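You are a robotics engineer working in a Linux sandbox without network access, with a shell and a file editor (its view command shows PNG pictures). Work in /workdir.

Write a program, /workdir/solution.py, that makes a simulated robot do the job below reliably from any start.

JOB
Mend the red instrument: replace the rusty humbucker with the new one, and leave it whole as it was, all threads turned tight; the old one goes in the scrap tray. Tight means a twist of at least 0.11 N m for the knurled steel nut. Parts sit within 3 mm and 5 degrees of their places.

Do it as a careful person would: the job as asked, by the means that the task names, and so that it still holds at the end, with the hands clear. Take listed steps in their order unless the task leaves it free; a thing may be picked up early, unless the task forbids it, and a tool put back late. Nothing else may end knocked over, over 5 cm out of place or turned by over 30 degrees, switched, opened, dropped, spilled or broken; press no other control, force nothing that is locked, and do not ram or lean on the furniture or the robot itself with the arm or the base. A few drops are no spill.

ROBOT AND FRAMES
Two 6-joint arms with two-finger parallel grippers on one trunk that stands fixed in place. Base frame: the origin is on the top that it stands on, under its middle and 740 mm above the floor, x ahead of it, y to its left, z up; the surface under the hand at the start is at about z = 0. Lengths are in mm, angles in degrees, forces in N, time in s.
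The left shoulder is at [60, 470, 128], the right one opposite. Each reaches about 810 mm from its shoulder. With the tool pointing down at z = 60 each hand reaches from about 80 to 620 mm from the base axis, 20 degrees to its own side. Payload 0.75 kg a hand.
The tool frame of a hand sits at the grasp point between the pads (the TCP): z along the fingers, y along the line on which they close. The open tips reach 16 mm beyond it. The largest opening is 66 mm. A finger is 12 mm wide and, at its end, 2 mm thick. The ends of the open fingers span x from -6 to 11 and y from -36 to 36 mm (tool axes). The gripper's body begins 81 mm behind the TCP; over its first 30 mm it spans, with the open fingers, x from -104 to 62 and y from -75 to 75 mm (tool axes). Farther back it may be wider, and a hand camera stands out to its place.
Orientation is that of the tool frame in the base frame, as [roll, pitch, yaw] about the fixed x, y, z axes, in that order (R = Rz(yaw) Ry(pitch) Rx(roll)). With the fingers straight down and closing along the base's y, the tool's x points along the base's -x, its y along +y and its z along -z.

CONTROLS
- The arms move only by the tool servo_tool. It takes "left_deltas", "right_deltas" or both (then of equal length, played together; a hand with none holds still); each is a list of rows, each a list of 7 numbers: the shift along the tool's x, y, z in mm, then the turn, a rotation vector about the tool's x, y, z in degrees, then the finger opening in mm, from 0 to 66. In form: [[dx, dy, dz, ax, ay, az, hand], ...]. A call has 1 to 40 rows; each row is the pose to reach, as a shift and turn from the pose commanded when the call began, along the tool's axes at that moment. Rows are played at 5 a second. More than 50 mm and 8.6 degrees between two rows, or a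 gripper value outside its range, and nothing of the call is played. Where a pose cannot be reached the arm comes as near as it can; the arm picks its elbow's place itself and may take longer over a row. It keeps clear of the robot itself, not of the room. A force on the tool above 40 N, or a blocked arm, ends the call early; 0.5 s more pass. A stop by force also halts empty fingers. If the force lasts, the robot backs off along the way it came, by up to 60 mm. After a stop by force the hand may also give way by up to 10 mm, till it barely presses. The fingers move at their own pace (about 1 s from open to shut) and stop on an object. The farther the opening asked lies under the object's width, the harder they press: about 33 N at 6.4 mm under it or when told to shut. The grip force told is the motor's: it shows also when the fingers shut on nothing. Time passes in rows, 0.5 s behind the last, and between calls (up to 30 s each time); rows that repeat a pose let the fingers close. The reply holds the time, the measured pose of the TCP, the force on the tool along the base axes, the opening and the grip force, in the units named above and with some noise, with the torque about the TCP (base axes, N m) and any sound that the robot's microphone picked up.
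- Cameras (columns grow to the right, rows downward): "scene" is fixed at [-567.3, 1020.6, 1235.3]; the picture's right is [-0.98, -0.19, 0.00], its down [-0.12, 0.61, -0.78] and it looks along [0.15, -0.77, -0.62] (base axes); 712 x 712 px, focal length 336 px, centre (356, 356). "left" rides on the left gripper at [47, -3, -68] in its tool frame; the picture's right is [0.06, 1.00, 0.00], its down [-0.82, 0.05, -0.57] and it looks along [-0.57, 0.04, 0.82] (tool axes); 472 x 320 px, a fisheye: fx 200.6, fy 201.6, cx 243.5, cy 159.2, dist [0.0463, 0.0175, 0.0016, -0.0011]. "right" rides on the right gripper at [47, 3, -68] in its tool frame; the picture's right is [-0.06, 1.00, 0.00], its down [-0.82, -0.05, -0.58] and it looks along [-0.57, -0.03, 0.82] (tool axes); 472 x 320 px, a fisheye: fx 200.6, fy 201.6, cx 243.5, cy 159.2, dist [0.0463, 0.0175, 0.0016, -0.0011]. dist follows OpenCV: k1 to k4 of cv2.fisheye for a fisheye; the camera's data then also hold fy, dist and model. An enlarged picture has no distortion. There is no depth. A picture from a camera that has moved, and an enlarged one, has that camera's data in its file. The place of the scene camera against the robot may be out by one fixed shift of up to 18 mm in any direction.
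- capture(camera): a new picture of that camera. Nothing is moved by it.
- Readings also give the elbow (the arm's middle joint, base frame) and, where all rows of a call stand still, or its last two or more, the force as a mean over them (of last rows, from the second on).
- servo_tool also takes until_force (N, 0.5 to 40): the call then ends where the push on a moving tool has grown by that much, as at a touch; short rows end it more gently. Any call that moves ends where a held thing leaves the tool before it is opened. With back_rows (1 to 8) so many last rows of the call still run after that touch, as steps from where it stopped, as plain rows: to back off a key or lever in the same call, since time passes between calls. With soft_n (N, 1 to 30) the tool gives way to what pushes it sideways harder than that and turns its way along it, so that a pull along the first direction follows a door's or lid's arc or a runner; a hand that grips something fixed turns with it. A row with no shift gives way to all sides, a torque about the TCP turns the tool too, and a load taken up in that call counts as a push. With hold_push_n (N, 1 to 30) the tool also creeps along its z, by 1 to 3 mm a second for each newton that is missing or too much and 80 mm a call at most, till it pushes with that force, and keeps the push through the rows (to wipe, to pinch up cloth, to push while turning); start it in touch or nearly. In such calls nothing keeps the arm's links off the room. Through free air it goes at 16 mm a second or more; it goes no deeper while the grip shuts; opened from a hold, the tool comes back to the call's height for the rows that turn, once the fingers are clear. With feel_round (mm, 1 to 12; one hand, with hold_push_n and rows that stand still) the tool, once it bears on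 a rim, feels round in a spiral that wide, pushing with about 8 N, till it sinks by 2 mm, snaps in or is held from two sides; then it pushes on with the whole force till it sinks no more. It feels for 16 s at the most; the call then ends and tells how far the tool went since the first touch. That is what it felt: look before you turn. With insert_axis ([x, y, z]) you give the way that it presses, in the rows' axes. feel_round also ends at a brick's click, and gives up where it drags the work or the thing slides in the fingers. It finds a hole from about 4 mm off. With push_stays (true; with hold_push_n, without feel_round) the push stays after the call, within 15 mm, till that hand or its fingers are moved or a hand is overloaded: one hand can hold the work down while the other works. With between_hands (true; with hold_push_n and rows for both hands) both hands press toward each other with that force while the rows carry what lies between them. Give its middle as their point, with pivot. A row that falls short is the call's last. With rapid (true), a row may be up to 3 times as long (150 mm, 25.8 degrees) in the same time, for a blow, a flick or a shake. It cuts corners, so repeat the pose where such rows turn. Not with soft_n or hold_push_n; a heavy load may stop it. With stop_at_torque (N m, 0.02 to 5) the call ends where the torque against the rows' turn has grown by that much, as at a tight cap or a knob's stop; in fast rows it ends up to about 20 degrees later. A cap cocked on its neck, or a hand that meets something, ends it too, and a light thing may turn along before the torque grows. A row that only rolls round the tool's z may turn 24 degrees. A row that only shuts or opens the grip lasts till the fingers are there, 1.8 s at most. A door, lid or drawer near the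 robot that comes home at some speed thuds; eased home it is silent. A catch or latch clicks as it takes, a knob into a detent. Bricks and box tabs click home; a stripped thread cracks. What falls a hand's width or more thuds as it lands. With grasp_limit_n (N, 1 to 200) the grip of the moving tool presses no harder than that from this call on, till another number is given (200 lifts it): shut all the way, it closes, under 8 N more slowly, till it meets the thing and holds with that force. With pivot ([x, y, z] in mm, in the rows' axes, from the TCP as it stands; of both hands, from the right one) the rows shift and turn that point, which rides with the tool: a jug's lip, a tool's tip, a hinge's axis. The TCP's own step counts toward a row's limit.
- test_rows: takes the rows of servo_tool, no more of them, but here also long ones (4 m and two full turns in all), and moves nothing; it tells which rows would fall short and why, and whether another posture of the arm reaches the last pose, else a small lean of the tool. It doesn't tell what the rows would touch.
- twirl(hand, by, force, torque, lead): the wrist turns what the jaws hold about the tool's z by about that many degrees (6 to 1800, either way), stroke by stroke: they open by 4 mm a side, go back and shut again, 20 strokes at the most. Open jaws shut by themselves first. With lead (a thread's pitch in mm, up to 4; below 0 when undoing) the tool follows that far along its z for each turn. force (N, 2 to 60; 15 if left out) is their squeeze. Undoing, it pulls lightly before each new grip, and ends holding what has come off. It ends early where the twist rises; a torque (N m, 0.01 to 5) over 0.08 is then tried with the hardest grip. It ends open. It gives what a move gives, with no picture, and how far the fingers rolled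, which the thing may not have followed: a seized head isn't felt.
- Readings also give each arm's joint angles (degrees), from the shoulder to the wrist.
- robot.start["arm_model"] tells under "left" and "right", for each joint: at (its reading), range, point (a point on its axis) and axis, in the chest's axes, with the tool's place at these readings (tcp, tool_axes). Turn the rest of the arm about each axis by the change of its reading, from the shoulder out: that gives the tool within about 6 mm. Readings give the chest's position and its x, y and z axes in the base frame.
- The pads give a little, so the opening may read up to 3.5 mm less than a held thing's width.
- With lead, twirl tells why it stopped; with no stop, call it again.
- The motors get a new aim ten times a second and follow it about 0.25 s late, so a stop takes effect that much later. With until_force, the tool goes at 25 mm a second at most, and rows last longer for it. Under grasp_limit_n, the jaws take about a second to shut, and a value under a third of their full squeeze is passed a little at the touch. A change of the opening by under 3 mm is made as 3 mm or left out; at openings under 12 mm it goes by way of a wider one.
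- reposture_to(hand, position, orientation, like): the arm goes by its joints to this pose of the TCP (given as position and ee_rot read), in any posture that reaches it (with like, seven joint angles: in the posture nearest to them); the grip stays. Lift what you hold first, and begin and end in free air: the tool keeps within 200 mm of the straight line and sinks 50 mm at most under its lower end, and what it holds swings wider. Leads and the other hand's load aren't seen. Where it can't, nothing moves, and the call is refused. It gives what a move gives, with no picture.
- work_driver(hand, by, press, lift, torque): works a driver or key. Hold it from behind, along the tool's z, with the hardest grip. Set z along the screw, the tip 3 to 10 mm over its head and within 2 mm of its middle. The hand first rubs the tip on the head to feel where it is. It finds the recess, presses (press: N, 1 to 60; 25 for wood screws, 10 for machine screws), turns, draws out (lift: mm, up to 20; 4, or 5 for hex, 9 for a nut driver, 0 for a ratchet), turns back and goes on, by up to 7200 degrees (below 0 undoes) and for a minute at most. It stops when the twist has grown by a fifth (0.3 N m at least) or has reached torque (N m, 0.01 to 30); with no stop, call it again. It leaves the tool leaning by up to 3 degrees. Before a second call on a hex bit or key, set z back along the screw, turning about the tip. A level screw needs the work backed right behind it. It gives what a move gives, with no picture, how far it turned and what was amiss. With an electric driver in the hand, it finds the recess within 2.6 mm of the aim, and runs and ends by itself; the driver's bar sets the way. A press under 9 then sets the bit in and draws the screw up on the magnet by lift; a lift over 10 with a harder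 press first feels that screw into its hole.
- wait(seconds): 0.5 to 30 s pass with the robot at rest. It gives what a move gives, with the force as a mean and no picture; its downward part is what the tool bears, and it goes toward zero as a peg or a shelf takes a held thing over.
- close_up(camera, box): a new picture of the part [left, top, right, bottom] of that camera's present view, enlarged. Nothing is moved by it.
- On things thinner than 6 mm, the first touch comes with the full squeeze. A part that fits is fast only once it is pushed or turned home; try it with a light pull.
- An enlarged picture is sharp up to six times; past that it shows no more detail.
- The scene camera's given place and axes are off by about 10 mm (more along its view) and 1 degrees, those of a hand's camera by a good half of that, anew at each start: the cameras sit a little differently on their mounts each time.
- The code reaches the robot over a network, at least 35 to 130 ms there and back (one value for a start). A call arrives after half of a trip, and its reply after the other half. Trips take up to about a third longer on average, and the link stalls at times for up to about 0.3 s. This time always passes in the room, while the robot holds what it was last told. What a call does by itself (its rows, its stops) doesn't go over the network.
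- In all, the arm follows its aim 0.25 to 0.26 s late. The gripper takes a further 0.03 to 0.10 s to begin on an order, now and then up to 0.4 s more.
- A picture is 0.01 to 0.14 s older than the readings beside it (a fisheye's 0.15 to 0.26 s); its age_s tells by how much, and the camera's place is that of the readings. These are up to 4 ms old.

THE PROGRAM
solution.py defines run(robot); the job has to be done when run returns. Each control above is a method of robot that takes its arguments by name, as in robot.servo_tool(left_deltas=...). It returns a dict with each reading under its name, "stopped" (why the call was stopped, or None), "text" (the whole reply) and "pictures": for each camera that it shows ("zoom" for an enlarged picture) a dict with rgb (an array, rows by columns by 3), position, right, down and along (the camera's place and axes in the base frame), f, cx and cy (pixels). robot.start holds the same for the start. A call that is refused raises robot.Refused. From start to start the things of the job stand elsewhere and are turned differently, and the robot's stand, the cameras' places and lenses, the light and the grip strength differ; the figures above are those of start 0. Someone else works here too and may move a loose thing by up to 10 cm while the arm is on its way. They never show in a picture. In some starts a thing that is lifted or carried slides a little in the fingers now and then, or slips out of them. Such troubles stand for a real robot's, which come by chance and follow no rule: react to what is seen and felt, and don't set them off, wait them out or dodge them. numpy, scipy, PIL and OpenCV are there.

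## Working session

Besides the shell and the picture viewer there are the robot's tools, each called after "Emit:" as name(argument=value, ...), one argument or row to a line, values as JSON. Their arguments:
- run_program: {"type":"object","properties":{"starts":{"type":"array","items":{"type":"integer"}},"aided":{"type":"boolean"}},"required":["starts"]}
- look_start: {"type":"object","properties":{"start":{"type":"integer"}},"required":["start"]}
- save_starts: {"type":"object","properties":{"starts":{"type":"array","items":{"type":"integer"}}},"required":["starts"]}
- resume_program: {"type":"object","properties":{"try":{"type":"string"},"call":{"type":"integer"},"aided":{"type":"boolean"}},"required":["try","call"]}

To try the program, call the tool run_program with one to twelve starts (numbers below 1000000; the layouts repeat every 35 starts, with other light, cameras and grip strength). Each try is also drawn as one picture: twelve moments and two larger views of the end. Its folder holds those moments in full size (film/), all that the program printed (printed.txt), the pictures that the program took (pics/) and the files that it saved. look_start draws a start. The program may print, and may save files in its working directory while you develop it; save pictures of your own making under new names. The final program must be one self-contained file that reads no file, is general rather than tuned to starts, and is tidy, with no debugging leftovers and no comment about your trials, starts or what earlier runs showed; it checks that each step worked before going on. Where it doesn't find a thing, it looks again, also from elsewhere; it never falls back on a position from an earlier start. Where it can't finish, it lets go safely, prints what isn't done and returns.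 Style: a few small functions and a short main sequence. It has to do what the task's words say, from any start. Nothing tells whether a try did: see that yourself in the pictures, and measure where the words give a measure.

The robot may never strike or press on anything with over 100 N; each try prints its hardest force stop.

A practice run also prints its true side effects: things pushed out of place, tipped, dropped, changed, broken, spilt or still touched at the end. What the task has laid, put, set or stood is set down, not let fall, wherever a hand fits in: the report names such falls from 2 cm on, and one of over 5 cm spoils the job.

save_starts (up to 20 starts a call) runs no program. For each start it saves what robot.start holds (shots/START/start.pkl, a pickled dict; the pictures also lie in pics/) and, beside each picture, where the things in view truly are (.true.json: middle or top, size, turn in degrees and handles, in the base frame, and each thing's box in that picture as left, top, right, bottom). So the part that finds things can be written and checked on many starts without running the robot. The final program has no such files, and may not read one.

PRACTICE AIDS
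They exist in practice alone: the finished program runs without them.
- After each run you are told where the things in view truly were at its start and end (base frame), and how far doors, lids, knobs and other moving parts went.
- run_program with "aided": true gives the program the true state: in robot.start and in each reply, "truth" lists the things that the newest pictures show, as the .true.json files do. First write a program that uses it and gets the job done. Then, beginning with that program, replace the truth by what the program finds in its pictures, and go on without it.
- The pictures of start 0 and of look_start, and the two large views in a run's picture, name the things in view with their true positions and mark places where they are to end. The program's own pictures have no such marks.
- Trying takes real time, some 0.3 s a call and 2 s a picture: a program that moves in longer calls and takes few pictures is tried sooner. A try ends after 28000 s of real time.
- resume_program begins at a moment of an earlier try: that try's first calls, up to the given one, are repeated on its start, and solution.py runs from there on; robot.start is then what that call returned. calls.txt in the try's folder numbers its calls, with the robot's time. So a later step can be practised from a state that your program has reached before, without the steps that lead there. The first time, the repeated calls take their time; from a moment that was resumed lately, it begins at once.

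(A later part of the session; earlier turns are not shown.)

```bash
cd /workdir && wc -l dev/*.py && cat st.sh sm.sh pr.sh
```

```text
   325 dev/a_geo.py
   349 dev/b_hand.py
   247 dev/b_hand_old.py
   160 dev/c_model.py
    26 dev/c_model_old.py
   121 dev/d_find.py
   525 dev/e_job.py
    40 dev/t1.py
    59 dev/t10.py
   115 dev/t11.py
    27 dev/t12.py
    39 dev/t2.py
    77 dev/t3.py
   115 dev/t4.py
   153 dev/t5.py
    13 dev/t6.py
    34 dev/t7.py
    44 dev/t8.py
    42 dev/t9.py
    65 dev/x0.py
   113 dev/z_debug.py
  2689 total
#!/bin/bash
# st.sh RUN_startN TAG [width]: compact log of one step
awk -v T="$2" '/^== /{f=($2==T)} f' /workdir/runs/$1/printed.txt | grep -v '^$' | grep -v 'fit closed_model\|fit open_model' | sed 's/stopped in row/SIR/; s/the force on the tool changed by as much as was asked.*//; s/  */ /g' | awk '/ fit /{id=$3; if(id==last){ if($5>best)best=$5; n++; next} else {if(n>1)print "  (",last,n,"best",best,")"; last=id;best=$5;n=1; print; next}} {if(n>1)print "  (",last,n,"best",best,")"; n=0; last=""; print}' | cut -c1-${3:-150}
#!/bin/bash
# sm.sh RUNPREFIX : one line per start + troubles
for d in /workdir/runs/$1_start*; do echo "$(basename $d): $(grep -E 'FAILED|FINISHED' $d/printed.txt | head -1 | cut -c1-260) [$(grep '^==' $d/printed.txt | tail -1)] $(grep '> screw_down' $d/printed.txt | awk '{printf "%s ",$3}') $(grep -c 'heard: snap' $d/printed.txt) snaps $(grep -o 'heard: [a-z ]*' $d/printed.txt | grep -v snap | tr '\n' ' ')"; awk '/^== /{t=$2} /^Trying|^Beginning|fix False|see_held False/{print "   ",t,$0}' $d/printed.txt | cut -c1-100 | sed 's/False.*/False/' | uniq -c; grep -A25 'CRASH' $d/printed.txt | grep -v '^$' | tail -7; done
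#!/bin/bash
# pr.sh RUN [sed-range] [width]
grep -v '^$' /workdir/runs/$1/printed.txt | grep -v limber | sed -n "${2:-1,\$}p" | cut -c1-${3:-200}
```

```bash
cd /workdir && cat dev/a_geo.py
```

```text
"""Replace the rusty humbucker of the red guitar body with the new one.

The arms' readings are off by millimetres and degrees, so every fine step is
aimed by fitting known outlines (fingers, plate, body, parts) to hand-camera
pictures. Poses are 4x4 matrices; lengths are mm and angles degrees.
"""
from contextlib import suppress
from dataclasses import dataclass, replace
from itertools import product

import cv2
import numpy as np
from numpy.linalg import inv, norm
from scipy.ndimage import gaussian_filter1d
from scipy.spatial.transform import Rotation


class Failed(Exception):
    """A step that could not be completed."""


class Lost(Failed):
    """A loose part is not where it should be, or has left the fingers."""


class Blocked(Failed):
    """A hand has met something on its way."""


# ---------------------------------------------------------------- geometry

def pose(R=np.eye(3), p=(0, 0, 0)):
    M = np.eye(4)
    M[:3, :3], M[:3, 3] = R, p
    return M


def shift(x=0.0, y=0.0, z=0.0):
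    return pose(p=(x, y, z))


def spin(x=0.0, y=0.0, z=0.0):
    return pose(Rotation.from_rotvec((x, y, z), degrees=True).as_matrix())


def rotvec(M):
    return Rotation.from_matrix(M[:3, :3]).as_rotvec(degrees=True)


def apply(M, X):
    return np.asarray(X, float) @ M[:3, :3].T + M[:3, 3]


def unit(v):
    return v / (norm(v, axis=-1, keepdims=True) + 1e-12)


def nudge(x, pivot):
    """The motion that turns by x[3:] about pivot and then shifts by x[:3]."""
    return shift(*(pivot + x[:3])) @ spin(*x[3:]) @ shift(*-pivot)


def offset(A, B):
    """Shift and turn, along the common frame's axes, that lead from pose A to pose B."""
    return np.r_[B[:3, 3] - A[:3, 3], rotvec(B @ inv(A))]


def moved(A, x):
    return nudge(np.asarray(x, float), A[:3, 3]) @ A


def heading(M):
    return np.degrees(np.arctan2(M[1, 1], M[0, 1])) - 90


def swing(a, b):
    """The least turn that takes direction a to direction b, as a rotation vector."""
    axis = np.cross(a, b)
    return unit(axis) * np.degrees(np.arctan2(norm(axis), np.dot(a, b)))


def wrap(angle, period=360):
    return (angle + period / 2) % period - period / 2


def ramp(v, zero, one):
    return np.clip((v - zero) / (one - zero), 0, 1)


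def down(point, yaw=0.0):
    """Tool pose with the fingers straight down; at yaw 0 the camera looks along +x."""
    return shift(*point) @ spin(z=yaw) @ spin(y=180)


# ---------------------------------------------------------------- fitting outlines to pictures

def camera_pose(pic):
    axes = np.c_[pic["right"], pic["down"], pic["along"]]
    return pose(Rotation.from_matrix(axes).as_matrix(), pic["position"])


def pixels(lens, v):
    """Where points, given in the camera's frame, lie in its picture."""
    if "dist" not in lens:
        return v[..., :2] / np.maximum(v[..., 2:], 1) * lens["f"] + (lens["cx"], lens["cy"])
    angle = np.arctan2(norm(v[..., :2], axis=-1), v[..., 2])[..., None]
    bent = angle * np.polyval([*lens["dist"][::-1], 1], angle ** 2)
    return unit(v[..., :2]) * bent * (lens["f"], lens["fy"]) + (lens["cx"], lens["cy"])


class View:
    """A picture with the pose of its camera and a mask of what the hand hides."""

    def __init__(self, pic, camera):
        self.lens, self.camera = pic, camera
        self.rgb = pic["rgb"].astype(np.float32)
        self.hidden = np.zeros(self.rgb.shape[:2], np.uint8)

    def project(self, X):
        return pixels(self.lens, apply(inv(self.camera), X))

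    def hide(self, X, margin=4):
        hull = cv2.convexHull(self.project(X).clip(-9999, 9999).astype(np.int32))
        cv2.fillConvexPoly(self.hidden, hull, 1)
        cv2.polylines(self.hidden, [hull], True, 1, 2 * margin)

    def shows(self, X):
        uv = self.project(X)
        inside = ((uv > 3) & (uv < np.array(self.hidden.shape[::-1]) - 4)).all(-1)
        inside &= apply(inv(self.camera), X)[..., 2] > 20
        u, v = np.moveaxis(np.where(inside[..., None], uv, 0).astype(int), -1, 0)
        return inside & (self.hidden[v, u] == 0)

    def colours(self, X):
        """Colours at a 2-D array of points; black where they are not shown."""
        rgb = cv2.remap(self.rgb, self.project(X).astype(np.float32), None, cv2.INTER_LINEAR)
        return rgb * self.shows(X)[..., None]


def colour_steps(rgb, uv, normal, reach, tone):
    """Offsets and weights of the four likeliest edges along each normal."""
    step = 0.5 if reach < 10 else 1.0
    s = np.arange(-reach - 4, reach + 4.01, step)
    line = (uv[:, None] + normal[:, None] * s[:, None]).astype(np.float32)
    side = (normal[:, None, ::-1] * (1, -1)).astype(np.float32)
    profile = sum(cv2.remap(rgb, line + k * side, None, cv2.INTER_LINEAR, borderMode=cv2.BORDER_REPLICATE)
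                  for k in (-1, 0, 1)) / 3
    slope = norm(gaussian_filter1d(profile, 0.8 / step, axis=1, order=1), axis=2) / step
    m = int(3 / step)
    a, b, c = slope[:, m - 1:-m - 1], slope[:, m:-m], slope[:, m + 1:1 - m]
    weight = ((b > a) & (b >= c)) * ramp(b, 2, 8) * tone(profile[:, :-2 * m], profile[:, 2 * m:])
    place = s[m:-m] + step * np.clip(0.5 * (a - c) / np.minimum(a - 2 * b + c, -1e-6), -0.5, 0.5)
    best = np.argsort(-weight * (1 + b / 200), 1)[:, :4]
    return np.take_along_axis(place, best, 1), np.take_along_axis(weight, best, 1)


def measure(views, model, M, pivot, reach):
    """Edges near the model's outline, and how they move with the model's pose."""
    found = [(np.zeros((0, 6)), np.zeros((0, 4)), np.zeros((0, 4)))]
    for view in views:
        for X, along, tone in model(apply(inv(M), view.camera[:3, 3]), view):
            X, along = apply(M, X), along @ M[:3, :3].T
            shown = view.shows(X)
            if not shown.any():
                continue
            X, along = X[shown], along[shown]
            v, uv = apply(inv(view.camera), X), view.project(X)
            normal = unit(view.project(X + 0.05 * along) - uv)[:, ::-1] * (-1, 1)
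            g = np.c_[normal, -(normal * v[:, :2]).sum(1) / v[:, 2]] * view.lens["f"] / v[:, 2:]
            g = g @ view.camera[:3, :3].T
            found.append((np.c_[g, np.radians(np.cross(X - pivot, g))],
                          *colour_steps(view.rgb, uv, normal, reach, tone)))
    return [np.concatenate(part) for part in zip(*found)]


def fit(views, model, M, pivot, sigma, reach, least=30):
    """Adjust the model's pose M until its outline lies on the pictures' edges.

    model(eye, view) lists edges as (points, directions, tone), with the inside
    on their left; sigma is the doubt about M (shift, turn about pivot) and reach
    the first search range in pixels. Returns the pose and the share of the
    visible outline that was matched.
    """
    pivot, total = np.asarray(pivot, float), np.zeros(6)
    prior = np.diag(1 / np.square(sigma))
    rng = np.random.default_rng(0)
    for reach in [r for r in (80, 50, 25, 12, 5) if r <= reach] + [2]:
        J, place, weight = measure(views, model, nudge(total, pivot) @ M, pivot + total[:3], reach)
        if len(J) < least:
            return M, 0.0
        spread = inv(prior + J.T @ J / len(J) / (reach / 4) ** 2)
        x = rng.multivariate_normal(np.zeros(6), spread, 40 if reach > 2 else 1)
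        x[0] = 0
        for width in np.geomspace(reach / 4, max(reach / 10, 0.4), 10):
            miss = place - (x @ J.T)[..., None]
            share = weight * np.exp(-0.5 * (miss / width) ** 2)
            support = share.sum(2) + 0.05
            share /= support[..., None] * (3 * width) ** 2
            pull = (share * miss).sum(2) @ J - (total + x) @ prior
            x += np.linalg.solve((J.T * share.sum(2)[:, None]) @ J + prior, pull[..., None])[..., 0]
        best = np.argmax(np.log(support).sum(1) / 9 - 0.5 * ((total + x) ** 2 @ prior).sum(1))
        total += x[best]
    return nudge(total, pivot) @ M, ((abs(miss[best]) < 1.2) & (weight > 0.2)).any(1).mean()


def polyline(P, spacing, closed=True, trim=0.0):
    """Sample points and directions along a line through the points P."""
    P = np.asarray(P, float)
    X, along = [], []
    for a, b in zip(P, np.roll(P, -1, 0) if closed else P[1:]):
        d, length = unit(b - a), norm(b - a) - 2 * trim
        n = max(round(length / spacing), 1)
        X += [a + d * (trim + length * (k + 0.5) / n) for k in range(n)]
        along += [d] * n
    return np.array(X), np.array(along)


def at_height(P, z):
    return np.c_[P, np.full(len(P), z)]


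def circle(centre, radius, n=36):
    a = np.linspace(0, 2 * np.pi, n, endpoint=False)
    return centre + radius * np.c_[np.cos(a), np.sin(a), 0 * a], np.c_[-np.sin(a), np.cos(a), 0 * a]


def around(M, radius):
    """Eight poses in a level ring round the pose M."""
    return [shift(*step) @ M for step in circle(0, radius, 8)[0]]


def rectangle(x0, x1, y0, y1, z=0.0, spacing=2.0, trim=2.0):
    return polyline(at_height([(x0, y0), (x1, y0), (x1, y1), (x0, y1)], z), spacing, trim=trim)


def prism(rim, low, high, eye):
    """The silhouette of an upright prism as it is seen from above."""
    X, along = rim
    return np.c_[X[:, :2], np.where(np.cross(along, eye - X)[:, 2] < 0, low, high)], along


def facing(rim, eye):
    """The sides of an outline that face the eye."""
    X, along = rim
    keep = np.cross(along, unit(eye - X))[:, 2] < -0.1
    return X[keep], along[keep]


def in_sight(line, eye, corners):
    """The part of a line that a box does not hide from the eye."""
    X, along = line
    t = (np.array([corners.min(0), corners.max(0)])[:, None] - X) / (eye - X + 1e-9)
    keep = np.maximum(t.min(0).max(1), 0) > t.max(0).min(1)
    return X[keep], along[keep]


def silhouette(points, eye):
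    """The outline of a convex body as the eye sees it."""
    rays = points - eye
    ahead = unit(rays.mean(0))
    right = unit(np.cross(ahead, (0.1, 0.2, 1)))
    flat = rays @ np.c_[right, np.cross(right, ahead)] / (rays @ ahead)[:, None]
    return polyline(points[cv2.convexHull(flat.astype(np.float32), returnPoints=False)[:, 0]], 1.3)


def lathed(profile, n=48):
    """Points on a body of revolution with this profile of (radius, height)."""
    return np.concatenate([circle((0, 0, z), radius, n)[0] for radius, z in profile])


def box(x, y, z):
    return np.array([(a, b, c) for a in x for b in y for c in z], float)


# Tones: how well the colours inside and outside of an edge suit it.

def dark_tone(a, b):
    return ramp(a.max(-1), 95, 65) * ramp(b.max(-1) - a.max(-1), 8, 30)


def creamy(c):
    r, g, b = np.moveaxis(c + 1, -1, 0)
    return ramp(g / r, 0.8, 0.88) * ramp(g, 60, 90) * ramp(g / b, 0.9, 0.96)


def reddish(c):
    return ramp(c[..., 0] / (c[..., 1:].max(-1) + 8), 1.25, 1.7)


def yellowish(c):
    r, g, b = np.moveaxis(c + 1, -1, 0)
    return ramp(b / g, 0.62, 0.45) * ramp(g / r, 0.55, 0.65)


def brownish(c):
    r, g, b = np.moveaxis(cv2.blur(c, (3, 3)) + 1, -1, 0)
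    return ramp(abs(r / g - 1.6), 0.5, 0.35) * ramp(abs(g / b - 1.45), 0.4, 0.3) * ramp(g, 130, 105)


def yellow_tone(a, b):
    return ramp(yellowish(a) - yellowish(b), 0.1, 0.5)


def cream_tone(a, b):
    return creamy(a) * (0.3 + 0.7 * ramp(a[..., 1] - b[..., 1], 10, 40))


def silver_tone(a, b):
    return light_tone(a, b) * ramp(a[..., 1] / (a[..., 0] + 1), 0.8, 0.9)


def on_red_tone(a, b):
    return np.maximum(ramp(reddish(b) - reddish(a), 0.2, 0.6), 0.5 * ramp(b.min(-1) - a.max(-1), 20, 60))


def light_tone(a, b):
    return ramp(a[..., 1] - b[..., 1], 8, 30)


def shade_tone(a, b):
    return light_tone(b, a)


def any_tone(a, b):
    return np.ones(a.shape[:-1])
```

```bash
cd /workdir && cat dev/b_hand.py
```

```text
# ---------------------------------------------------------------- the hands

TIP = 16.0                                          # fingertips beyond the TCP
CLEAR = 120.0                                       # the fingertips' height for travel
FINGER = np.array([[11.74, 10.53, -4], [7.7, 1.47, 16.6], [7.84, -0.06, 16],
                   [-1.97, -0.12, 15.9], [-9.25, 1.9, -4]])   # as the hand's camera sees it
KNUCKLE = box((-30, 17), (6, 80), (-38,))
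FRICTION = np.array([0.11, 0.78, 0.42, 0.15, 0.22, 0.17])     # how far it holds each joint back
JOINTS = [0, 1, 3, 4, 5, 6]
SURE = 0.74                                         # so much of an outline is not matched by chance


def both_sides(points, gap):
    points = points + (0, gap / 2, 0)
    return points, (points * (1, -1, 1))[::-1]


def fingers_model(eye, view):
    return [(*polyline(line, 0.8, closed=False, trim=0.6), dark_tone) for line in both_sides(FINGER, view.gap)]


def hand_shape(gap):
    """Points on the fingers' flanks and on the gripper's body, in the tool frame."""
    flank = [box((-2 - 0.37 * h, 7.8 + 0.19 * h), (0, 2 + 0.44 * h), (TIP - h,)) for h in range(0, 80, 4)]
    return np.concatenate([*both_sides(np.concatenate(flank), gap), box((-104, -20, 62), (-75, 0, 75), (-81,))])


class Arm:
    """One arm, with the sag and friction of its joints allowed for."""

    part = held = None                                         # what it holds, and where in the tool frame

    def __init__(self, robot, side):
        self.robot, self.side, self.team = robot, side, [self]
        start = robot.start
        arm = start["arm_model"][side]
        chest = pose(np.array(start["chest axes"]).T, start["chest position"])
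        self.tool = chest @ pose(Rotation.from_matrix(np.array(arm["tool_axes"]).T).as_matrix(), arm["tcp"])
        axes = unit(np.array(arm["axis"])[JOINTS]) @ chest[:3, :3].T
        self.sense = np.r_[np.ones(5), -np.sign(axes[5] @ self.tool[:3, 2])]    # both wrists undo as they count up
        self.axes, self.rest = axes * self.sense[:, None], np.array(arm["at"])[JOINTS] * self.sense
        self.limits = np.array(arm["range"])[JOINTS]
        self.pivots = apply(chest, arm["point"])[JOINTS]
        self.note(start)
        self.error = np.zeros(6)                               # true pose minus reading
        self.doubt = 1.0                                       # about that: 0 just after a fix, 1 with none
        self.aim, self.opening = self.read, 66.0               # as commanded last
        self.sag = np.array([0, -0.5, 0, 0, 0, 0.0])           # how far weight holds each joint back
        self.friction, self.tuned_at = FRICTION, np.full(6, np.inf)

    def note(self, reply):
        self.readings = {name.removeprefix(self.side + "_"): value for name, value in reply.items()}
        turn = Rotation.from_euler("xyz", self.readings["ee_rot"], degrees=True)
        self.read = pose(turn.as_matrix(), self.readings["position"])
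        self.joints = np.array(self.readings["joint angles"])[JOINTS] * self.sense
        self.gap = self.readings["finger_gap"]

    def call(self, control, **arguments):
        reply = control(**arguments)
        for arm in self.team:
            arm.note(reply)
        return reply

    @property
    def pose(self):
        return moved(self.read, self.error)

    def reading_for(self, goal):
        return pose(spin(*-self.error[3:])[:3, :3] @ goal[:3, :3], goal[:3, 3] - self.error[:3])

    def forward(self, q):
        """Tool pose and Jacobian at the joint angles q."""
        M, axes, pivots = np.eye(4), [], []
        for axis, pivot, angle in zip(self.axes, self.pivots, q - self.rest):
            axes.append(M[:3, :3] @ axis)
            pivots.append(apply(M, pivot))
            M = M @ nudge(np.r_[0, 0, 0, axis * angle], pivot)
        M = M @ self.tool
        return M, np.r_[np.radians(np.cross(axes, M[:3, 3] - pivots)).T, np.transpose(axes)]

    def solve(self, read, q=None, margin=0.0):
        """Joint angles that give this reading, or None where it is out of reach."""
        q = np.array(self.joints if q is None else q, float)
        for _ in range(40):
            M, J = self.forward(q)
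            step = np.linalg.lstsq(J, offset(M, read), rcond=1e-6)[0]
            q += step / max(1, abs(step).max() / 12)
            if abs(step).max() < 1e-3:
                q[5] = wrap(q[5])
                return q if ((q > self.limits[:, 0] + margin) & (q < self.limits[:, 1] - margin)).all() else None
        return None

    def rows(self, aims):
        return {f"{self.side}_deltas": [[*map(float, (*M[:3, 3], *rotvec(M), self.opening))]
                                        for M in inv(self.aim) @ np.array(aims)]}

    def can_reach(self, goal):
        """Whether the arm gets to the goal from above, clear of the robot's own body."""
        way = [self.reading_for(M) for M in (shift(x=-8) @ raised(goal), goal @ shift(z=-60), goal @ shift(z=4))]
        if any(self.solve(M, margin=6) is None for M in way):
            return False
        return "every row is in reach" in self.robot.test_rows(**self.rows(way))["text"]

    def play(self, aims, opening=None, **options):
        """Command these poses, one a row; returns the reply."""
        self.opening = self.opening if opening is None else opening
        before, way = self.read, offset(self.aim, aims[0])
        n = int(max(norm(way[:3]) / 40, norm(way[3:]) / 7)) + 1
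        lead_in = [moved(self.aim, way * k / n) for k in range(1, n)]
        reply = self.call(self.robot.servo_tool, **self.rows(lead_in + aims), **options)
        self.aim, way = aims[-1], offset(before, self.read)
        self.doubt = min(1.0, self.doubt + norm(way[:3]) / 300 + norm(way[3:]) / 900)
        short = "out of reach" in reply["text"] and norm(offset(self.read, self.aim))
        if reply["stopped"] or short or "hold_push_n" in options:
            self.anchor()
        if self.part and self.gap < self.part.width - 2.5:
            lost, self.part = self.part, None
            lost.pose = self.pose @ self.held
            raise Lost(f"the {lost.name} slipped out of the fingers")
        if short > 15:
            raise Blocked(f"the {self.side} hand fell short of its goal")
        if reply["stopped"] and not options:
            raise Blocked(f"the {self.side} hand met something on its way")
        return reply

    def strain(self):
        """The joint angles, and how far the command pulls at each joint beyond its weight."""
        q, aimed = self.solve(self.read), self.solve(self.aim)
        return (self.joints, np.zeros(6)) if q is None or aimed is None else (q, aimed - q - self.sag)

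    def relaxed(self):
        """A command that holds the arm where it is, with no joint about to slip."""
        q, strain = self.strain()
        return self.forward(q + self.sag + strain.clip(-0.3 * self.friction, 0.3 * self.friction))[0]

    def anchor(self):
        """Command afresh the pose that leaves the arm where it is, free of strain."""
        self.aim = self.forward(self.strain()[0] + self.sag)[0]
        angles = Rotation.from_matrix(self.aim[:3, :3]).as_euler("xyz", degrees=True)
        try:
            self.call(self.robot.reposture_to, hand=self.side, position=self.aim[:3, 3].tolist(),
                      orientation=angles.tolist(), like=self.readings["joint angles"])
        except self.robot.Refused:
            self.aim = self.read

    def tune(self):
        """In free air: swing each joint to and fro to learn its sag and friction in this posture."""
        self.anchor()
        q, sway, lags = self.solve(self.aim), (3 * FRICTION + 2) * (1, -1, 1, 1, 1, 1), []
        for steps in 2 * [(0.3, 0.6, 1, 1), (0.7, 0.4, 0, 0)]:
            self.play([self.forward(q + k * sway)[0] for k in steps])
            lags.append(self.strain()[1] + self.sag)
        felt = (np.mean(lags[::2], 0) - np.mean(lags[1::2], 0)) / 2 * np.sign(sway)
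        self.friction = np.clip((FRICTION + 2 * felt) / 3, 0.8 * FRICTION, 1.6 * FRICTION)
        self.sag, self.tuned_at = np.mean(lags, 0), q

    def move(self, goal, opening=None, pace=30.0, insist=False, **options):
        """One straight move; False if it ended at a touch."""
        target, friction = self.reading_for(goal), self.friction
        way = offset(self.read, target)
        (q0, strain), q1 = self.strain(), self.solve(target)
        near = self.solve(moved(target, -way * min(1, 8 / (norm(way) + 1e-9))), q1)
        if q1 is None or near is None:
            raise Blocked(f"the {self.side} hand cannot reach {goal[:3, 3].round()}")
        if abs(q1[5] - q0[5]) > 120:
            self.roll(q1[5])
            return self.move(goal, opening, pace, **options)
        sense = np.sign(q1 - near) * (abs(q1 - near) > friction / 4)
        lead = np.where(sense, sense * np.clip(sense * strain * insist, friction, 1.6 * friction),
                        strain.clip(-0.3 * friction, 0.3 * friction))
        end = self.forward(q1 + self.sag + lead)[0]
        first = moved(self.read, offset(target, end)) if norm(way[:3]) < 60 else self.aim
        way = offset(first, end)
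        n = int(np.ceil(max(norm(way[:3]) / pace, norm(way[3:]) / 6, 1)))
        aims = [moved(first, way * min(k / n, 1)) for k in range(n + 2)]
        for k in range(0, len(aims), 34):
            if self.play(aims[k:k + 34], opening, **options)["stopped"]:
                return False
        if not options:
            q = self.strain()[0]
            self.sag += 0.3 * (sense * (q - q0) > 2 * friction) * np.clip(q1 - q, -friction, friction)
        return True

    def feel(self, goal, force):
        """Move slowly toward the goal; False if something stands in the way, and not just friction."""
        stuck = 0
        for _ in range(6):
            before = self.pose
            if self.move(goal, pace=4, until_force=force + 4 * stuck):
                return True
            stuck = stuck + 1 if norm(offset(before, self.pose)[:3]) < 2 else 0
            if stuck == 2:
                break
        return False

    def reach(self, goal, within, point=(0, 0, TIP)):
        """Move gently to the goal, and then exactly."""
        def far():
            return norm(offset(self.pose, goal)[:3]) > 5
        if far() and not self.feel(goal, 14) and far():
            raise Blocked(f"the {self.side} hand met something on its way")
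        self.home_in(goal, within, point)

    def home_in(self, goal, within, point):
        """Correct until a point of the tool lies within (sideways, height) of its goal."""
        for _ in range(12):
            miss = offset(self.pose @ shift(*point), goal @ shift(*point))
            level = norm(miss[3:]) < 1.2
            if level and norm(miss[:2]) < within[0] and abs(miss[2]) < within[1]:
                return
            J = self.forward(self.joints)[1]
            J_point = J + np.r_[np.radians(np.cross(J[3:].T, self.pose[:3, :3] @ point)).T, 0 * J[3:]]
            across = abs(unit(J[:3, 0]) @ miss[:3])
            used = np.ones(6)
            if level and norm(miss) < 5:            # joints move in jerks: leave alone those that are right
                used[1] = abs(np.linalg.solve(J_point, miss)[1]) > 0.4
                if across < 0.5 * within[0]:
                    used[[0, 3, 5]] = 0
                elif norm(miss[:2]) ** 2 - across ** 2 < (0.5 * within[0]) ** 2 and abs(miss[2]) < within[1]:
                    used[[1, 2, 4]] = 0
            weights = np.array([1, 1, 1, 0.3, 0.3, 0.3])
            dq = np.linalg.lstsq(J_point * used * weights[:, None], miss * weights, rcond=1e-6)[0]
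            self.move(moved(self.pose, J @ dq), pace=4, insist=True)

    def travel(self, goal, opening=None):
        """Go to a pose by way of the free air over everything on the bench."""
        if norm(offset(self.pose, goal) * (1, 1, 0, 1, 1, 1)) > 20:
            self.rise()
            self.move(raised(goal), opening)
            if abs(self.joints - self.tuned_at)[1:3].max() > 30 and self.pose[0, 3] > 220:
                self.tune()
        self.move(goal, opening, pace=15)

    def rise(self):
        """Go straight up to the height for travel, or as far as the arm reaches."""
        for lift in np.arange(raised(self.pose)[2, 3] - self.pose[2, 3], 5, -8):
            if self.solve(self.reading_for(shift(z=lift) @ self.pose)) is not None:
                return self.move(shift(z=lift) @ self.pose, pace=15)

    def press(self, force, seconds=1.0, **options):
        """Bear down with this force."""
        return self.play([self.aim] * round(5 * seconds), hold_push_n=force, **options)

    def grip(self, opening):
        self.play([self.relaxed()] * 2, opening)
        return self.gap

    def roll(self, to, rise=0.0):
        """Turn the last joint alone to this angle."""
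        by, start = self.joints[5] - to, self.relaxed()
        n = max(int(np.ceil(abs(by) / 23)), 1)
        self.play([start @ shift(z=-rise * k / n) @ spin(z=by * k / n) for k in range(n + 1)])


def raised(M):
    """The tool pose M, lifted to the height for travel."""
    return shift(z=max(0.0, CLEAR - apply(M, (0, 0, TIP))[2])) @ M


class Hand(Arm):
    """An arm with its camera, by which it corrects its own pose and finds parts."""

    def __init__(self, robot, side):
        super().__init__(robot, side)
        self.lens = robot.start["pictures"][side]
        self.mount = inv(self.read) @ camera_pose(self.lens)   # the camera as the robot reports it
        self.eye = self.mount                                  # the camera as it really sits

    def picture(self, low, high, subject=None):
        """A sharp picture of this part of the view, with the fingers and their load masked."""
        pic = self.robot.close_up(camera=self.side, box=[int(v) for v in (*low, *high)])["pictures"]["zoom"]
        self.read = camera_pose(pic) @ inv(self.mount)
        view = View(pic, self.pose @ self.eye)
        view.gap = self.gap
        for finger in both_sides(np.r_[FINGER, KNUCKLE], self.gap):
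            view.hide(apply(self.pose, finger))
        if self.part and self.part is not subject:
            view.hide(apply(self.pose @ self.held, self.part.hull))
        return view

    def look(self, points, margin, subject=None):
        uv = pixels(self.lens, apply(inv(self.pose @ self.eye), points))
        size = np.array(self.lens["rgb"].shape[1::-1])
        middle = np.clip((uv.min(0) + uv.max(0)) / 2, 50, size - 50)
        half = np.minimum(np.minimum(middle, size - middle), np.clip(np.ptp(uv, axis=0).max() / 2 + margin, 30, 130))
        return self.picture(middle - half, middle + half, subject)

    def look_around(self):
        return [self.picture((left, 10), (left + 230, 240)) for left in (20, 225)]

    def calibrate(self):
        """Find how the camera really sits, from the fingers at two openings."""
        views = []
        for opening in (24.0, 66.0):
            self.grip(opening)
            views.append(self.look(apply(self.pose, np.concatenate(both_sides(FINGER, self.gap))), 30))
            views[-1].camera = self.mount
            views[-1].hidden[:] = 0
        M, share = fit(views, fingers_model, np.eye(4), self.mount[:3, 3], (6, 5, 6, 0.5, 0.5, 0.5), 80)
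        if share > 0.7:
            self.eye = inv(M) @ self.mount
        return share > 0.7

    def fix(self, model, M, views=None):
        """Correct the hand's pose by pictures of a model that is known to stand at M."""
        views, tries = views or self.look_around(), []
        for doubt in sorted({min(self.doubt, 0.4), 1.0}):
            sigma = np.r_[[1 + 9 * doubt] * 3, [0.4 + 4 * doubt] * 3]
            tries.append(fit(views, model, M, self.pose[:3, 3], sigma, 12 + 70 * doubt, least=110))
            if tries[-1][1] > 0.88:
                break
        seen, share = max(tries, key=lambda found: found[1])
        if share > 0.68:
            correction = M @ inv(seen)
            self.error, self.doubt = offset(self.read, correction @ self.pose), 0.0
            for view in views:
                view.camera = correction @ view.camera
        return share > 0.68

    def match(self, part, guesses, doubt, tilt):
        """Fit a part to one picture from each of these poses: yields (pose, share of outline matched)."""
        hull = np.concatenate([apply(M, part.hull) for M in guesses])
        distance = norm(hull.mean(0) - (self.pose @ self.eye)[:3, 3])
        view = self.look(hull, 8 + 400 * doubt / distance, part)
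        sigma = (doubt, doubt, doubt, tilt, tilt, tilt if part.round else max(tilt, 1 + doubt))
        for M in guesses:
            yield part.fit(view, M, sigma, 12 + 3 * doubt * view.lens["f"] / distance)

    def see(self, part, M, doubt, tilt=3.0):
        """The pose of a part that lies within about doubt mm of M, or None."""
        [(seen, share)] = self.match(part, [M], doubt, tilt)
        if share < SURE and doubt > 7:
            for other, more in self.match(part, around(M, 2 * doubt), doubt, tilt):
                if more > SURE:
                    return other
        return seen if share > part.share else None

    def holds_askew(self):
        return norm(swing(self.held[:3, 2], inv(self.part.grasp)[:3, 2])) > 8

    def see_held(self, watcher=None):
        """Find again how the held part sits in the fingers."""
        for doubt, tilt in ((2, 3), (6, 12)):
            seen = (watcher or self).see(self.part, self.pose @ self.held, doubt, tilt)
            if seen is not None:
                self.held = inv(self.pose) @ seen
                return True
        return False
```

```bash
cd /workdir && cat dev/c_model.py dev/d_find.py
```

```text
# ---------------------------------------------------------------- shapes of the instrument and its parts
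# The instrument's frame has its origin on the bench under the humbucker, x toward
# the thumb rest and y toward the neck pocket. A loose part's origin is under its middle.

BODY_TOP, PLATE_TOP, BUSH_TOP, KNOB_SEAT, SHAFT_TOP = 50.0, 52.0, 61.0, 62.0, 73.2
PLATE = at_height([
    (94.0, -25.0), (94.9, -21.0), (94.4, -9.2), (91.9, 12.4), (89.5, 24.1), (87.2, 27.5), (80.0, 31.0),
    (66.7, 34.9), (55.1, 37.3), (45.3, 37.9), (-13.9, 38.1), (-37.5, 40.2), (-44.5, 44.1), (-52.8, 60.0),
    (-60.9, 86.4), (-66.9, 101.0), (-71.1, 105.1), (-80.9, 105.5), (-96.4, 102.8), (-107.6, 99.2),
    (-111.8, 95.2), (-117.2, 80.4), (-122.8, 59.4), (-126.3, 44.0), (-127.4, 34.3), (-127.4, 14.5),
    (-126.6, -15.0), (-125.6, -30.8), (-124.0, -36.5), (-119.5, -40.4), (-110.2, -43.7), (-100.4, -45.4),
    (-88.6, -45.8), (15.9, -46.2), (55.4, -45.6), (67.1, -44.5), (78.2, -40.0), (88.9, -31.2)], PLATE_TOP)
BODY = at_height([
    (-75, 139), (-104, 122), (-122, 94), (-131, 38), (-130, -44), (-145, -94), (-150, -150), (-144, -186),
    (-122, -230), (-102, -244), (54, -244), (100, -220), (131, -190), (138, -130), (130, -14), (120, 14),
    (96, 34), (14, 50), (9, 99), (-31, 108)], BODY_TOP)
POSTS = np.array([(-89.0, 78.0), (-96.0, 28.0), (-100.0, -20.0)])
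FITTINGS = [circle((*post, SHAFT_TOP), 5, 8)[0] for post in POSTS] + [
    rectangle(*sides, 66, trim=0)[0] for sides in (
        (-43, -23, -274, -228), (-127, -85, -77, -57), (85, 132, -112, -92),     # clamps
        (-40, 40, -178, -138), (-44, 44, -120, -74))]                            # bridge and its pickup
CAVITY = rectangle(-43.35, 43.35, -19.6, 19.4, BODY_TOP)
PICKUP_SEAT = shift(z=36)
PICKUP_RIM = rectangle(-34.8, 34.8, -18.8, 18.8, trim=5)
POLE_PITCH = 10.19
POLES = [circle((POLE_PITCH * (k - 2.5), y, 26.64), 2.56, 12) for k in range(6) for y in (-9.19, 9.19)]
POLES = [np.concatenate(part) for part in zip(*POLES)]
PICKUP_HULL = np.r_[box((-35, 35), (-19, 19), (0, 26.3)), box((-43, 43), (-7, 7), (0, 3))]
NUT_HULL = lathed([(8.22, 0), (8.56, 0.34), (8.56, 7.66), (8.22, 8)])
KNOB_HULL = lathed([(10.35, 0), (10.13, 14.5), (8, 15.9), (5.5, 17), (3, 17.7)])
PLATE_RIM = polyline(PLATE, 2.0)
WINDOW = rectangle(-36.1, 36.1, -20.05, 20.05, PLATE_TOP, trim=4)
REST_FOOT = rectangle(61.3, 71, -29, 24, PLATE_TOP, trim=4)


def plate_edges(eye):
    """The plate's rim, where the thumb rest does not hide it, and the foot of the thumb rest."""
    return [(*in_sight(PLATE_RIM, eye, box((59, 73), (-30, 25), (52, 67))), cream_tone),
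            (*facing(REST_FOOT, eye), shade_tone)]


def plate_model(eye, view):
    return plate_edges(eye) + [(*circle((*post, PLATE_TOP), 5.23, 24), shade_tone) for post in POSTS]


def body_model(eye, view):
    """Bridge pickup, bridge and neck pocket."""
    return [(*rectangle(-34.1, 34.5, -115.4, -78.2, 60.3), silver_tone),
            (*rectangle(-39.9, 39.6, -177.5, -138.2, 53.3), silver_tone),
            (*polyline(at_height([(-30.1, 100), (-30.1, 46.6), (10, 46.6)], BODY_TOP), 2, False, 2), on_red_tone)]


def posts_model(eye, view):
    return [(*circle((*POSTS[2], BUSH_TOP), 2.95, 16), shade_tone),
            *[(*circle((*post, SHAFT_TOP), 2, 16), any_tone) for post in POSTS[:2]]]


def closed_model(eye, view):
    return body_model(eye, view) + plate_edges(eye) + [(*facing(WINDOW, eye), shade_tone)]


def open_model(eye, view):
    return body_model(eye, view) + posts_model(eye, view) + [(*CAVITY, any_tone)]


def pickup_model(eye, view, tone):
    if unit(eye - (0, 0, 26))[2] < 0.25:
        return []
    X, along = prism(PICKUP_RIM, 0, 25.9, eye)
    return [(*POLES, tone), (X[X[:, 2] > 0], along[X[:, 2] > 0], any_tone)]


def new_model(eye, view):
    return pickup_model(eye, view, light_tone)


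def rusty_model(eye, view):
    return pickup_model(eye, view, shade_tone)


def nut_model(eye, view):
    face = (0, 0, 8 * (eye[2] > 4))
    bore = circle(face, 5.0) if abs(unit(eye - face)[2]) > 0.2 else circle(face, 5.0, 0)
    return [(*silhouette(NUT_HULL, eye), shade_tone), (*bore, any_tone), (*facing(circle(face, 8.22, 48), eye), any_tone)]


def knob_model(eye, view):
    rims = [(10.13, 14.5), (10.3, 12.4)] + [(10.35, 0)] * int(eye[2] < 0)
    return [(*silhouette(KNOB_HULL, eye), any_tone),
            *[(*facing(circle((0, 0, z), radius, 60), eye), any_tone) for radius, z in rims]]


def tray_model(eye, view):
    X, along = prism(rectangle(-65, 65, -65, 65, spacing=3, trim=12), 0, 30, eye)
    return [(X, along, yellow_tone)]


@dataclass(eq=False)
class Part:
    """A loose part: how it looks, how it is held, and where it was seen last."""
    name: str
    model: object                   # its edges, for fitting
    hull: np.ndarray                # points that enclose it
    likeness: object                # how much a colour speaks for it; None if no colour does
    turns: tuple                    # the turns about the upright that leave it looking the same
    tilts: tuple = ()               # how it may lie after a fall
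    width: float = 0.0              # the opening that reads when it is held
    grasp: np.ndarray = None        # the tool's pose on it
    slide: float = 0.0              # how far along it the fingers may also take it
    share: float = 0.6              # so much of its outline must be seen
    slack: float = 4.5              # so far above its seat it may seem to be when it is in
    seat: np.ndarray = None         # its place on the instrument
    pose: np.ndarray = None
    leads: tuple = ()               # where earlier searches took it to be

    @property
    def round(self):
        return len(self.turns) > 4

    @property
    def top(self):
        return self.hull[:, 2].max()

    @property
    def middle(self):
        return (self.hull.min(0) + self.hull.max(0)) / 2

    @property
    def footprint(self):
        points = self.hull[:, :2].astype(np.float32)
        return cv2.convexHull(points)[:, 0] if np.ptp(self.hull[:, 2]) else points

    def fit(self, view, M, sigma, reach):
        """Its pose near M in a view, and the share matched; a row of poles may have been matched one off."""
        best = fit([view], self.model, M, apply(M, self.middle), sigma, reach)
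        for x in (POLE_PITCH, -POLE_PITCH) if self.slide else ():
            while 0.4 < best[1] < 0.9:
                M = best[0] @ shift(x=x)
                other = fit([view], self.model, M, apply(M, self.middle), (1, 1, 2, 2, 2, 1), 12)
                if other[1] < best[1] + 0.03:
                    break
                best = other
        return best

    def outline(self):
        """The outline of its top, as it lies."""
        points = apply(self.pose, self.hull)
        return at_height(cv2.convexHull(points[:, :2].astype(np.float32))[:, 0], points[:, 2].max())


ANY_TURN = tuple(range(-180, 180, 30))
NEW = Part("new humbucker", new_model, PICKUP_HULL, None, (0, 180), (25,), 37.4, down((0, 0, 17.5 + TIP)), 24)
RUSTY = replace(NEW, name="rusty humbucker", model=rusty_model, likeness=brownish)
NUT = Part("nut", nut_model, NUT_HULL, None, ANY_TURN, (25, 90), 16.0, down((0, 0, 2 + TIP)), share=0.5, slack=2.2)
KNOB = Part("knob", knob_model, KNOB_HULL, None, ANY_TURN, (25, 90, 180), 20.0, down((0, 0, 4 + TIP)))
TRAY = Part("scrap tray", tray_model, box((-65, 65), (-65, 65), (0, 30)), yellowish, (0, 90, 180, 270))
THUMB_REST = shift(65.5, 4, 56.5) @ spin(x=-30) @ down((0, 0, TIP), -90)
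COVER = Part("scratch plate", plate_model, PLATE, creamy, (0,), (12,), 11.2, THUMB_REST)


# ---------------------------------------------------------------- finding things on the bench

CELL = 2.0                          # of the map of the bench within the arms' reach
GRID = np.stack(np.meshgrid(np.arange(0, 680, CELL), np.arange(-600, 600, CELL), indexing="ij"), -1)


def cells(points):
    return np.round((np.asarray(points)[..., :2] - GRID[0, 0]) / CELL).astype(np.int32)[..., ::-1]


def at(chart, point):
    """What a map holds at a point."""
    return chart[tuple(np.clip(cells(point)[::-1], 0, np.array(chart.shape) - 1))]


def covered(outlines):
    """The map's cells that lie inside of these outlines."""
    mask = np.zeros(GRID.shape[:2], np.uint8)
    for outline in outlines:
        cv2.fillPoly(mask, [cells(outline)], 1)
    return mask > 0


def relief(height):
    return np.dstack([GRID, np.broadcast_to(height, GRID.shape[:2])])


def top_view(views, height):
    """The pictures as one map, with what they show taken to lie at this height; black where unseen."""
    X = relief(height)
    rgb = np.zeros(X.shape, np.float32)
    for view in views:
        rgb = np.where(rgb.any(-1, keepdims=True), rgb, view.colours(X))
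    return rgb


def oddness(rgb, half):
    """How much each colour of a map differs from the usual one round it, unless it is the body's red."""
    seen = rgb.any(-1, keepdims=True)
    usual = cv2.medianBlur(np.where(seen, rgb, np.median(rgb[seen[..., 0]], 0)).astype(np.uint8), 2 * half + 1)
    red = ramp(rgb[..., 0] / (rgb[..., 1:].max(-1) + 8), 1.7, 2.1)
    return ramp(norm(np.log((rgb + 20) / (usual + 20.0)), axis=-1), 0.1, 0.8) * (1 - red)


def likely_places(rgb, part, allowed, count):
    """Where, and how turned, the part's footprint stands out most from its surroundings."""
    seen = rgb.any(-1).astype(np.float32)
    half = int(norm(part.footprint, axis=1).max() / CELL) + 8
    likeness = (part.likeness(rgb) if part.likeness else oddness(rgb, half)).astype(np.float32) * seen
    yaws = [0] if part.round else np.arange(0, 360 / len(part.turns), 10)
    scores = []
    for yaw in yaws:
        inside = np.zeros((2 * half + 1,) * 2, np.float32)
        outline = apply(spin(z=yaw), at_height(part.footprint, 0))[:, 1::-1] / CELL + half
        cv2.fillPoly(inside, [np.round(16 * outline).astype(np.int32)], 1, shift=4)
        ring = cv2.dilate(inside, np.ones((11, 11))) - cv2.dilate(inside, np.ones((3, 3)))
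        (a, shown), (b, around) = [[cv2.filter2D(m, -1, k / k.sum(), borderType=cv2.BORDER_CONSTANT)
                                    for m in (likeness, seen)] for k in (inside, ring)]
        scores.append((a / (shown + 0.01) - b / (around + 0.01)) * ramp(shown, 0.4, 0.9) * (around > 0.3))
    best, score = np.argmax(scores, 0), np.max(scores, 0) * allowed
    for _ in range(count):
        cell = np.unravel_index(score.argmax(), score.shape)
        if score[cell] < 0.05:
            return
        yield shift(*GRID[cell]) @ spin(z=yaws[best[cell]])
        score[norm(GRID - GRID[cell], axis=-1) < 0.7 * half * CELL] = 0


def lookouts(hand, near):
    """Poses from which the hand's camera sees the bench round a point, then farther off."""
    side = 1 if hand.side == "left" else -1
    for dx, dy, lean in ((0, 0, 15), (0, 20, -32), (70, -40, 25), (0, -130, 0), (0, 130, -10),
                         (0, -130, -32), (90, 130, 25)):
        x, y = np.clip(near[0], 250, 310) + dx, side * np.clip(side * near[1] + dy, 80, 420)
        lookout = down((x, y, 200)) @ spin(y=-lean)
        if hand.solve(hand.reading_for(lookout), margin=12) is not None:
            yield lookout


def clearance(points, obstacles):
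    """How far the points stay from upright obstacles, each given by the outline of its top."""
    room = np.inf
    for outline in obstacles:
        polygon = outline[:, :2].astype(np.float32)
        for x, y, _ in points[points[:, 2] < outline[0, 2] + 1]:
            room = min(room, -cv2.pointPolygonTest(polygon, (x, y), True))
    return room


def postures(part, M, floor):
    """The ways that a part may have come to rest near M: upright, aslant, on its side, upside down."""
    tilts = [tilt * way for tilt in part.tilts if part.pose is not None for way in circle(0, 1, 8)[0]]
    ways = []
    for tilt in [(0, 0, 0), *tilts]:
        lying = spin(z=heading(M)) @ spin(*tilt)
        across = apply(M, part.middle)[:2] - apply(lying, part.middle)[:2]
        ways.append(shift(*across, floor - apply(lying, part.hull)[:, 2].min()) @ lying)
    return ways + around(ways[0], 14)


def lean_of(M):
    """The turn that would point the tool straight down."""
    return swing(M[:3, 2], (0, 0, -1))


def grasps(part, floor):
    """Ways to take a part as it lies, the plainest first: (awkwardness, its pose as turned, the tool's pose)."""
    found, shape, pinch = [], hand_shape(part.width + 12), np.array([0, 0, TIP - 3])
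    slides = np.unique(np.linspace(-part.slide, part.slide, 5))
    rolls = (0, 11, -11, 22, -22) if part.slide else (0,)
    for turn, slide, pitch, roll in product(part.turns, slides, range(-180, 180, 15), rolls):
        lying = part.pose @ spin(z=turn)
        goal = lying @ shift(x=slide) @ part.grasp @ nudge(np.r_[0, 0, 0, roll, 0, 0], pinch)
        goal = goal @ nudge(np.r_[0, 0, 0, 0, pitch, 0], pinch)
        lean, lift = norm(lean_of(goal)), floor + 1.5 - apply(goal, shape)[:, 2].min()
        if lean < 52 and lift < 7:
            cost = abs(slide) / 12 + abs(pitch) / 12 + abs(roll) / 4 + lean / 40 + abs(wrap(heading(goal))) / 200
            found.append((cost, lying, shift(z=max(0, lift)) @ goal))
    return sorted(found, key=lambda way: way[0])
```

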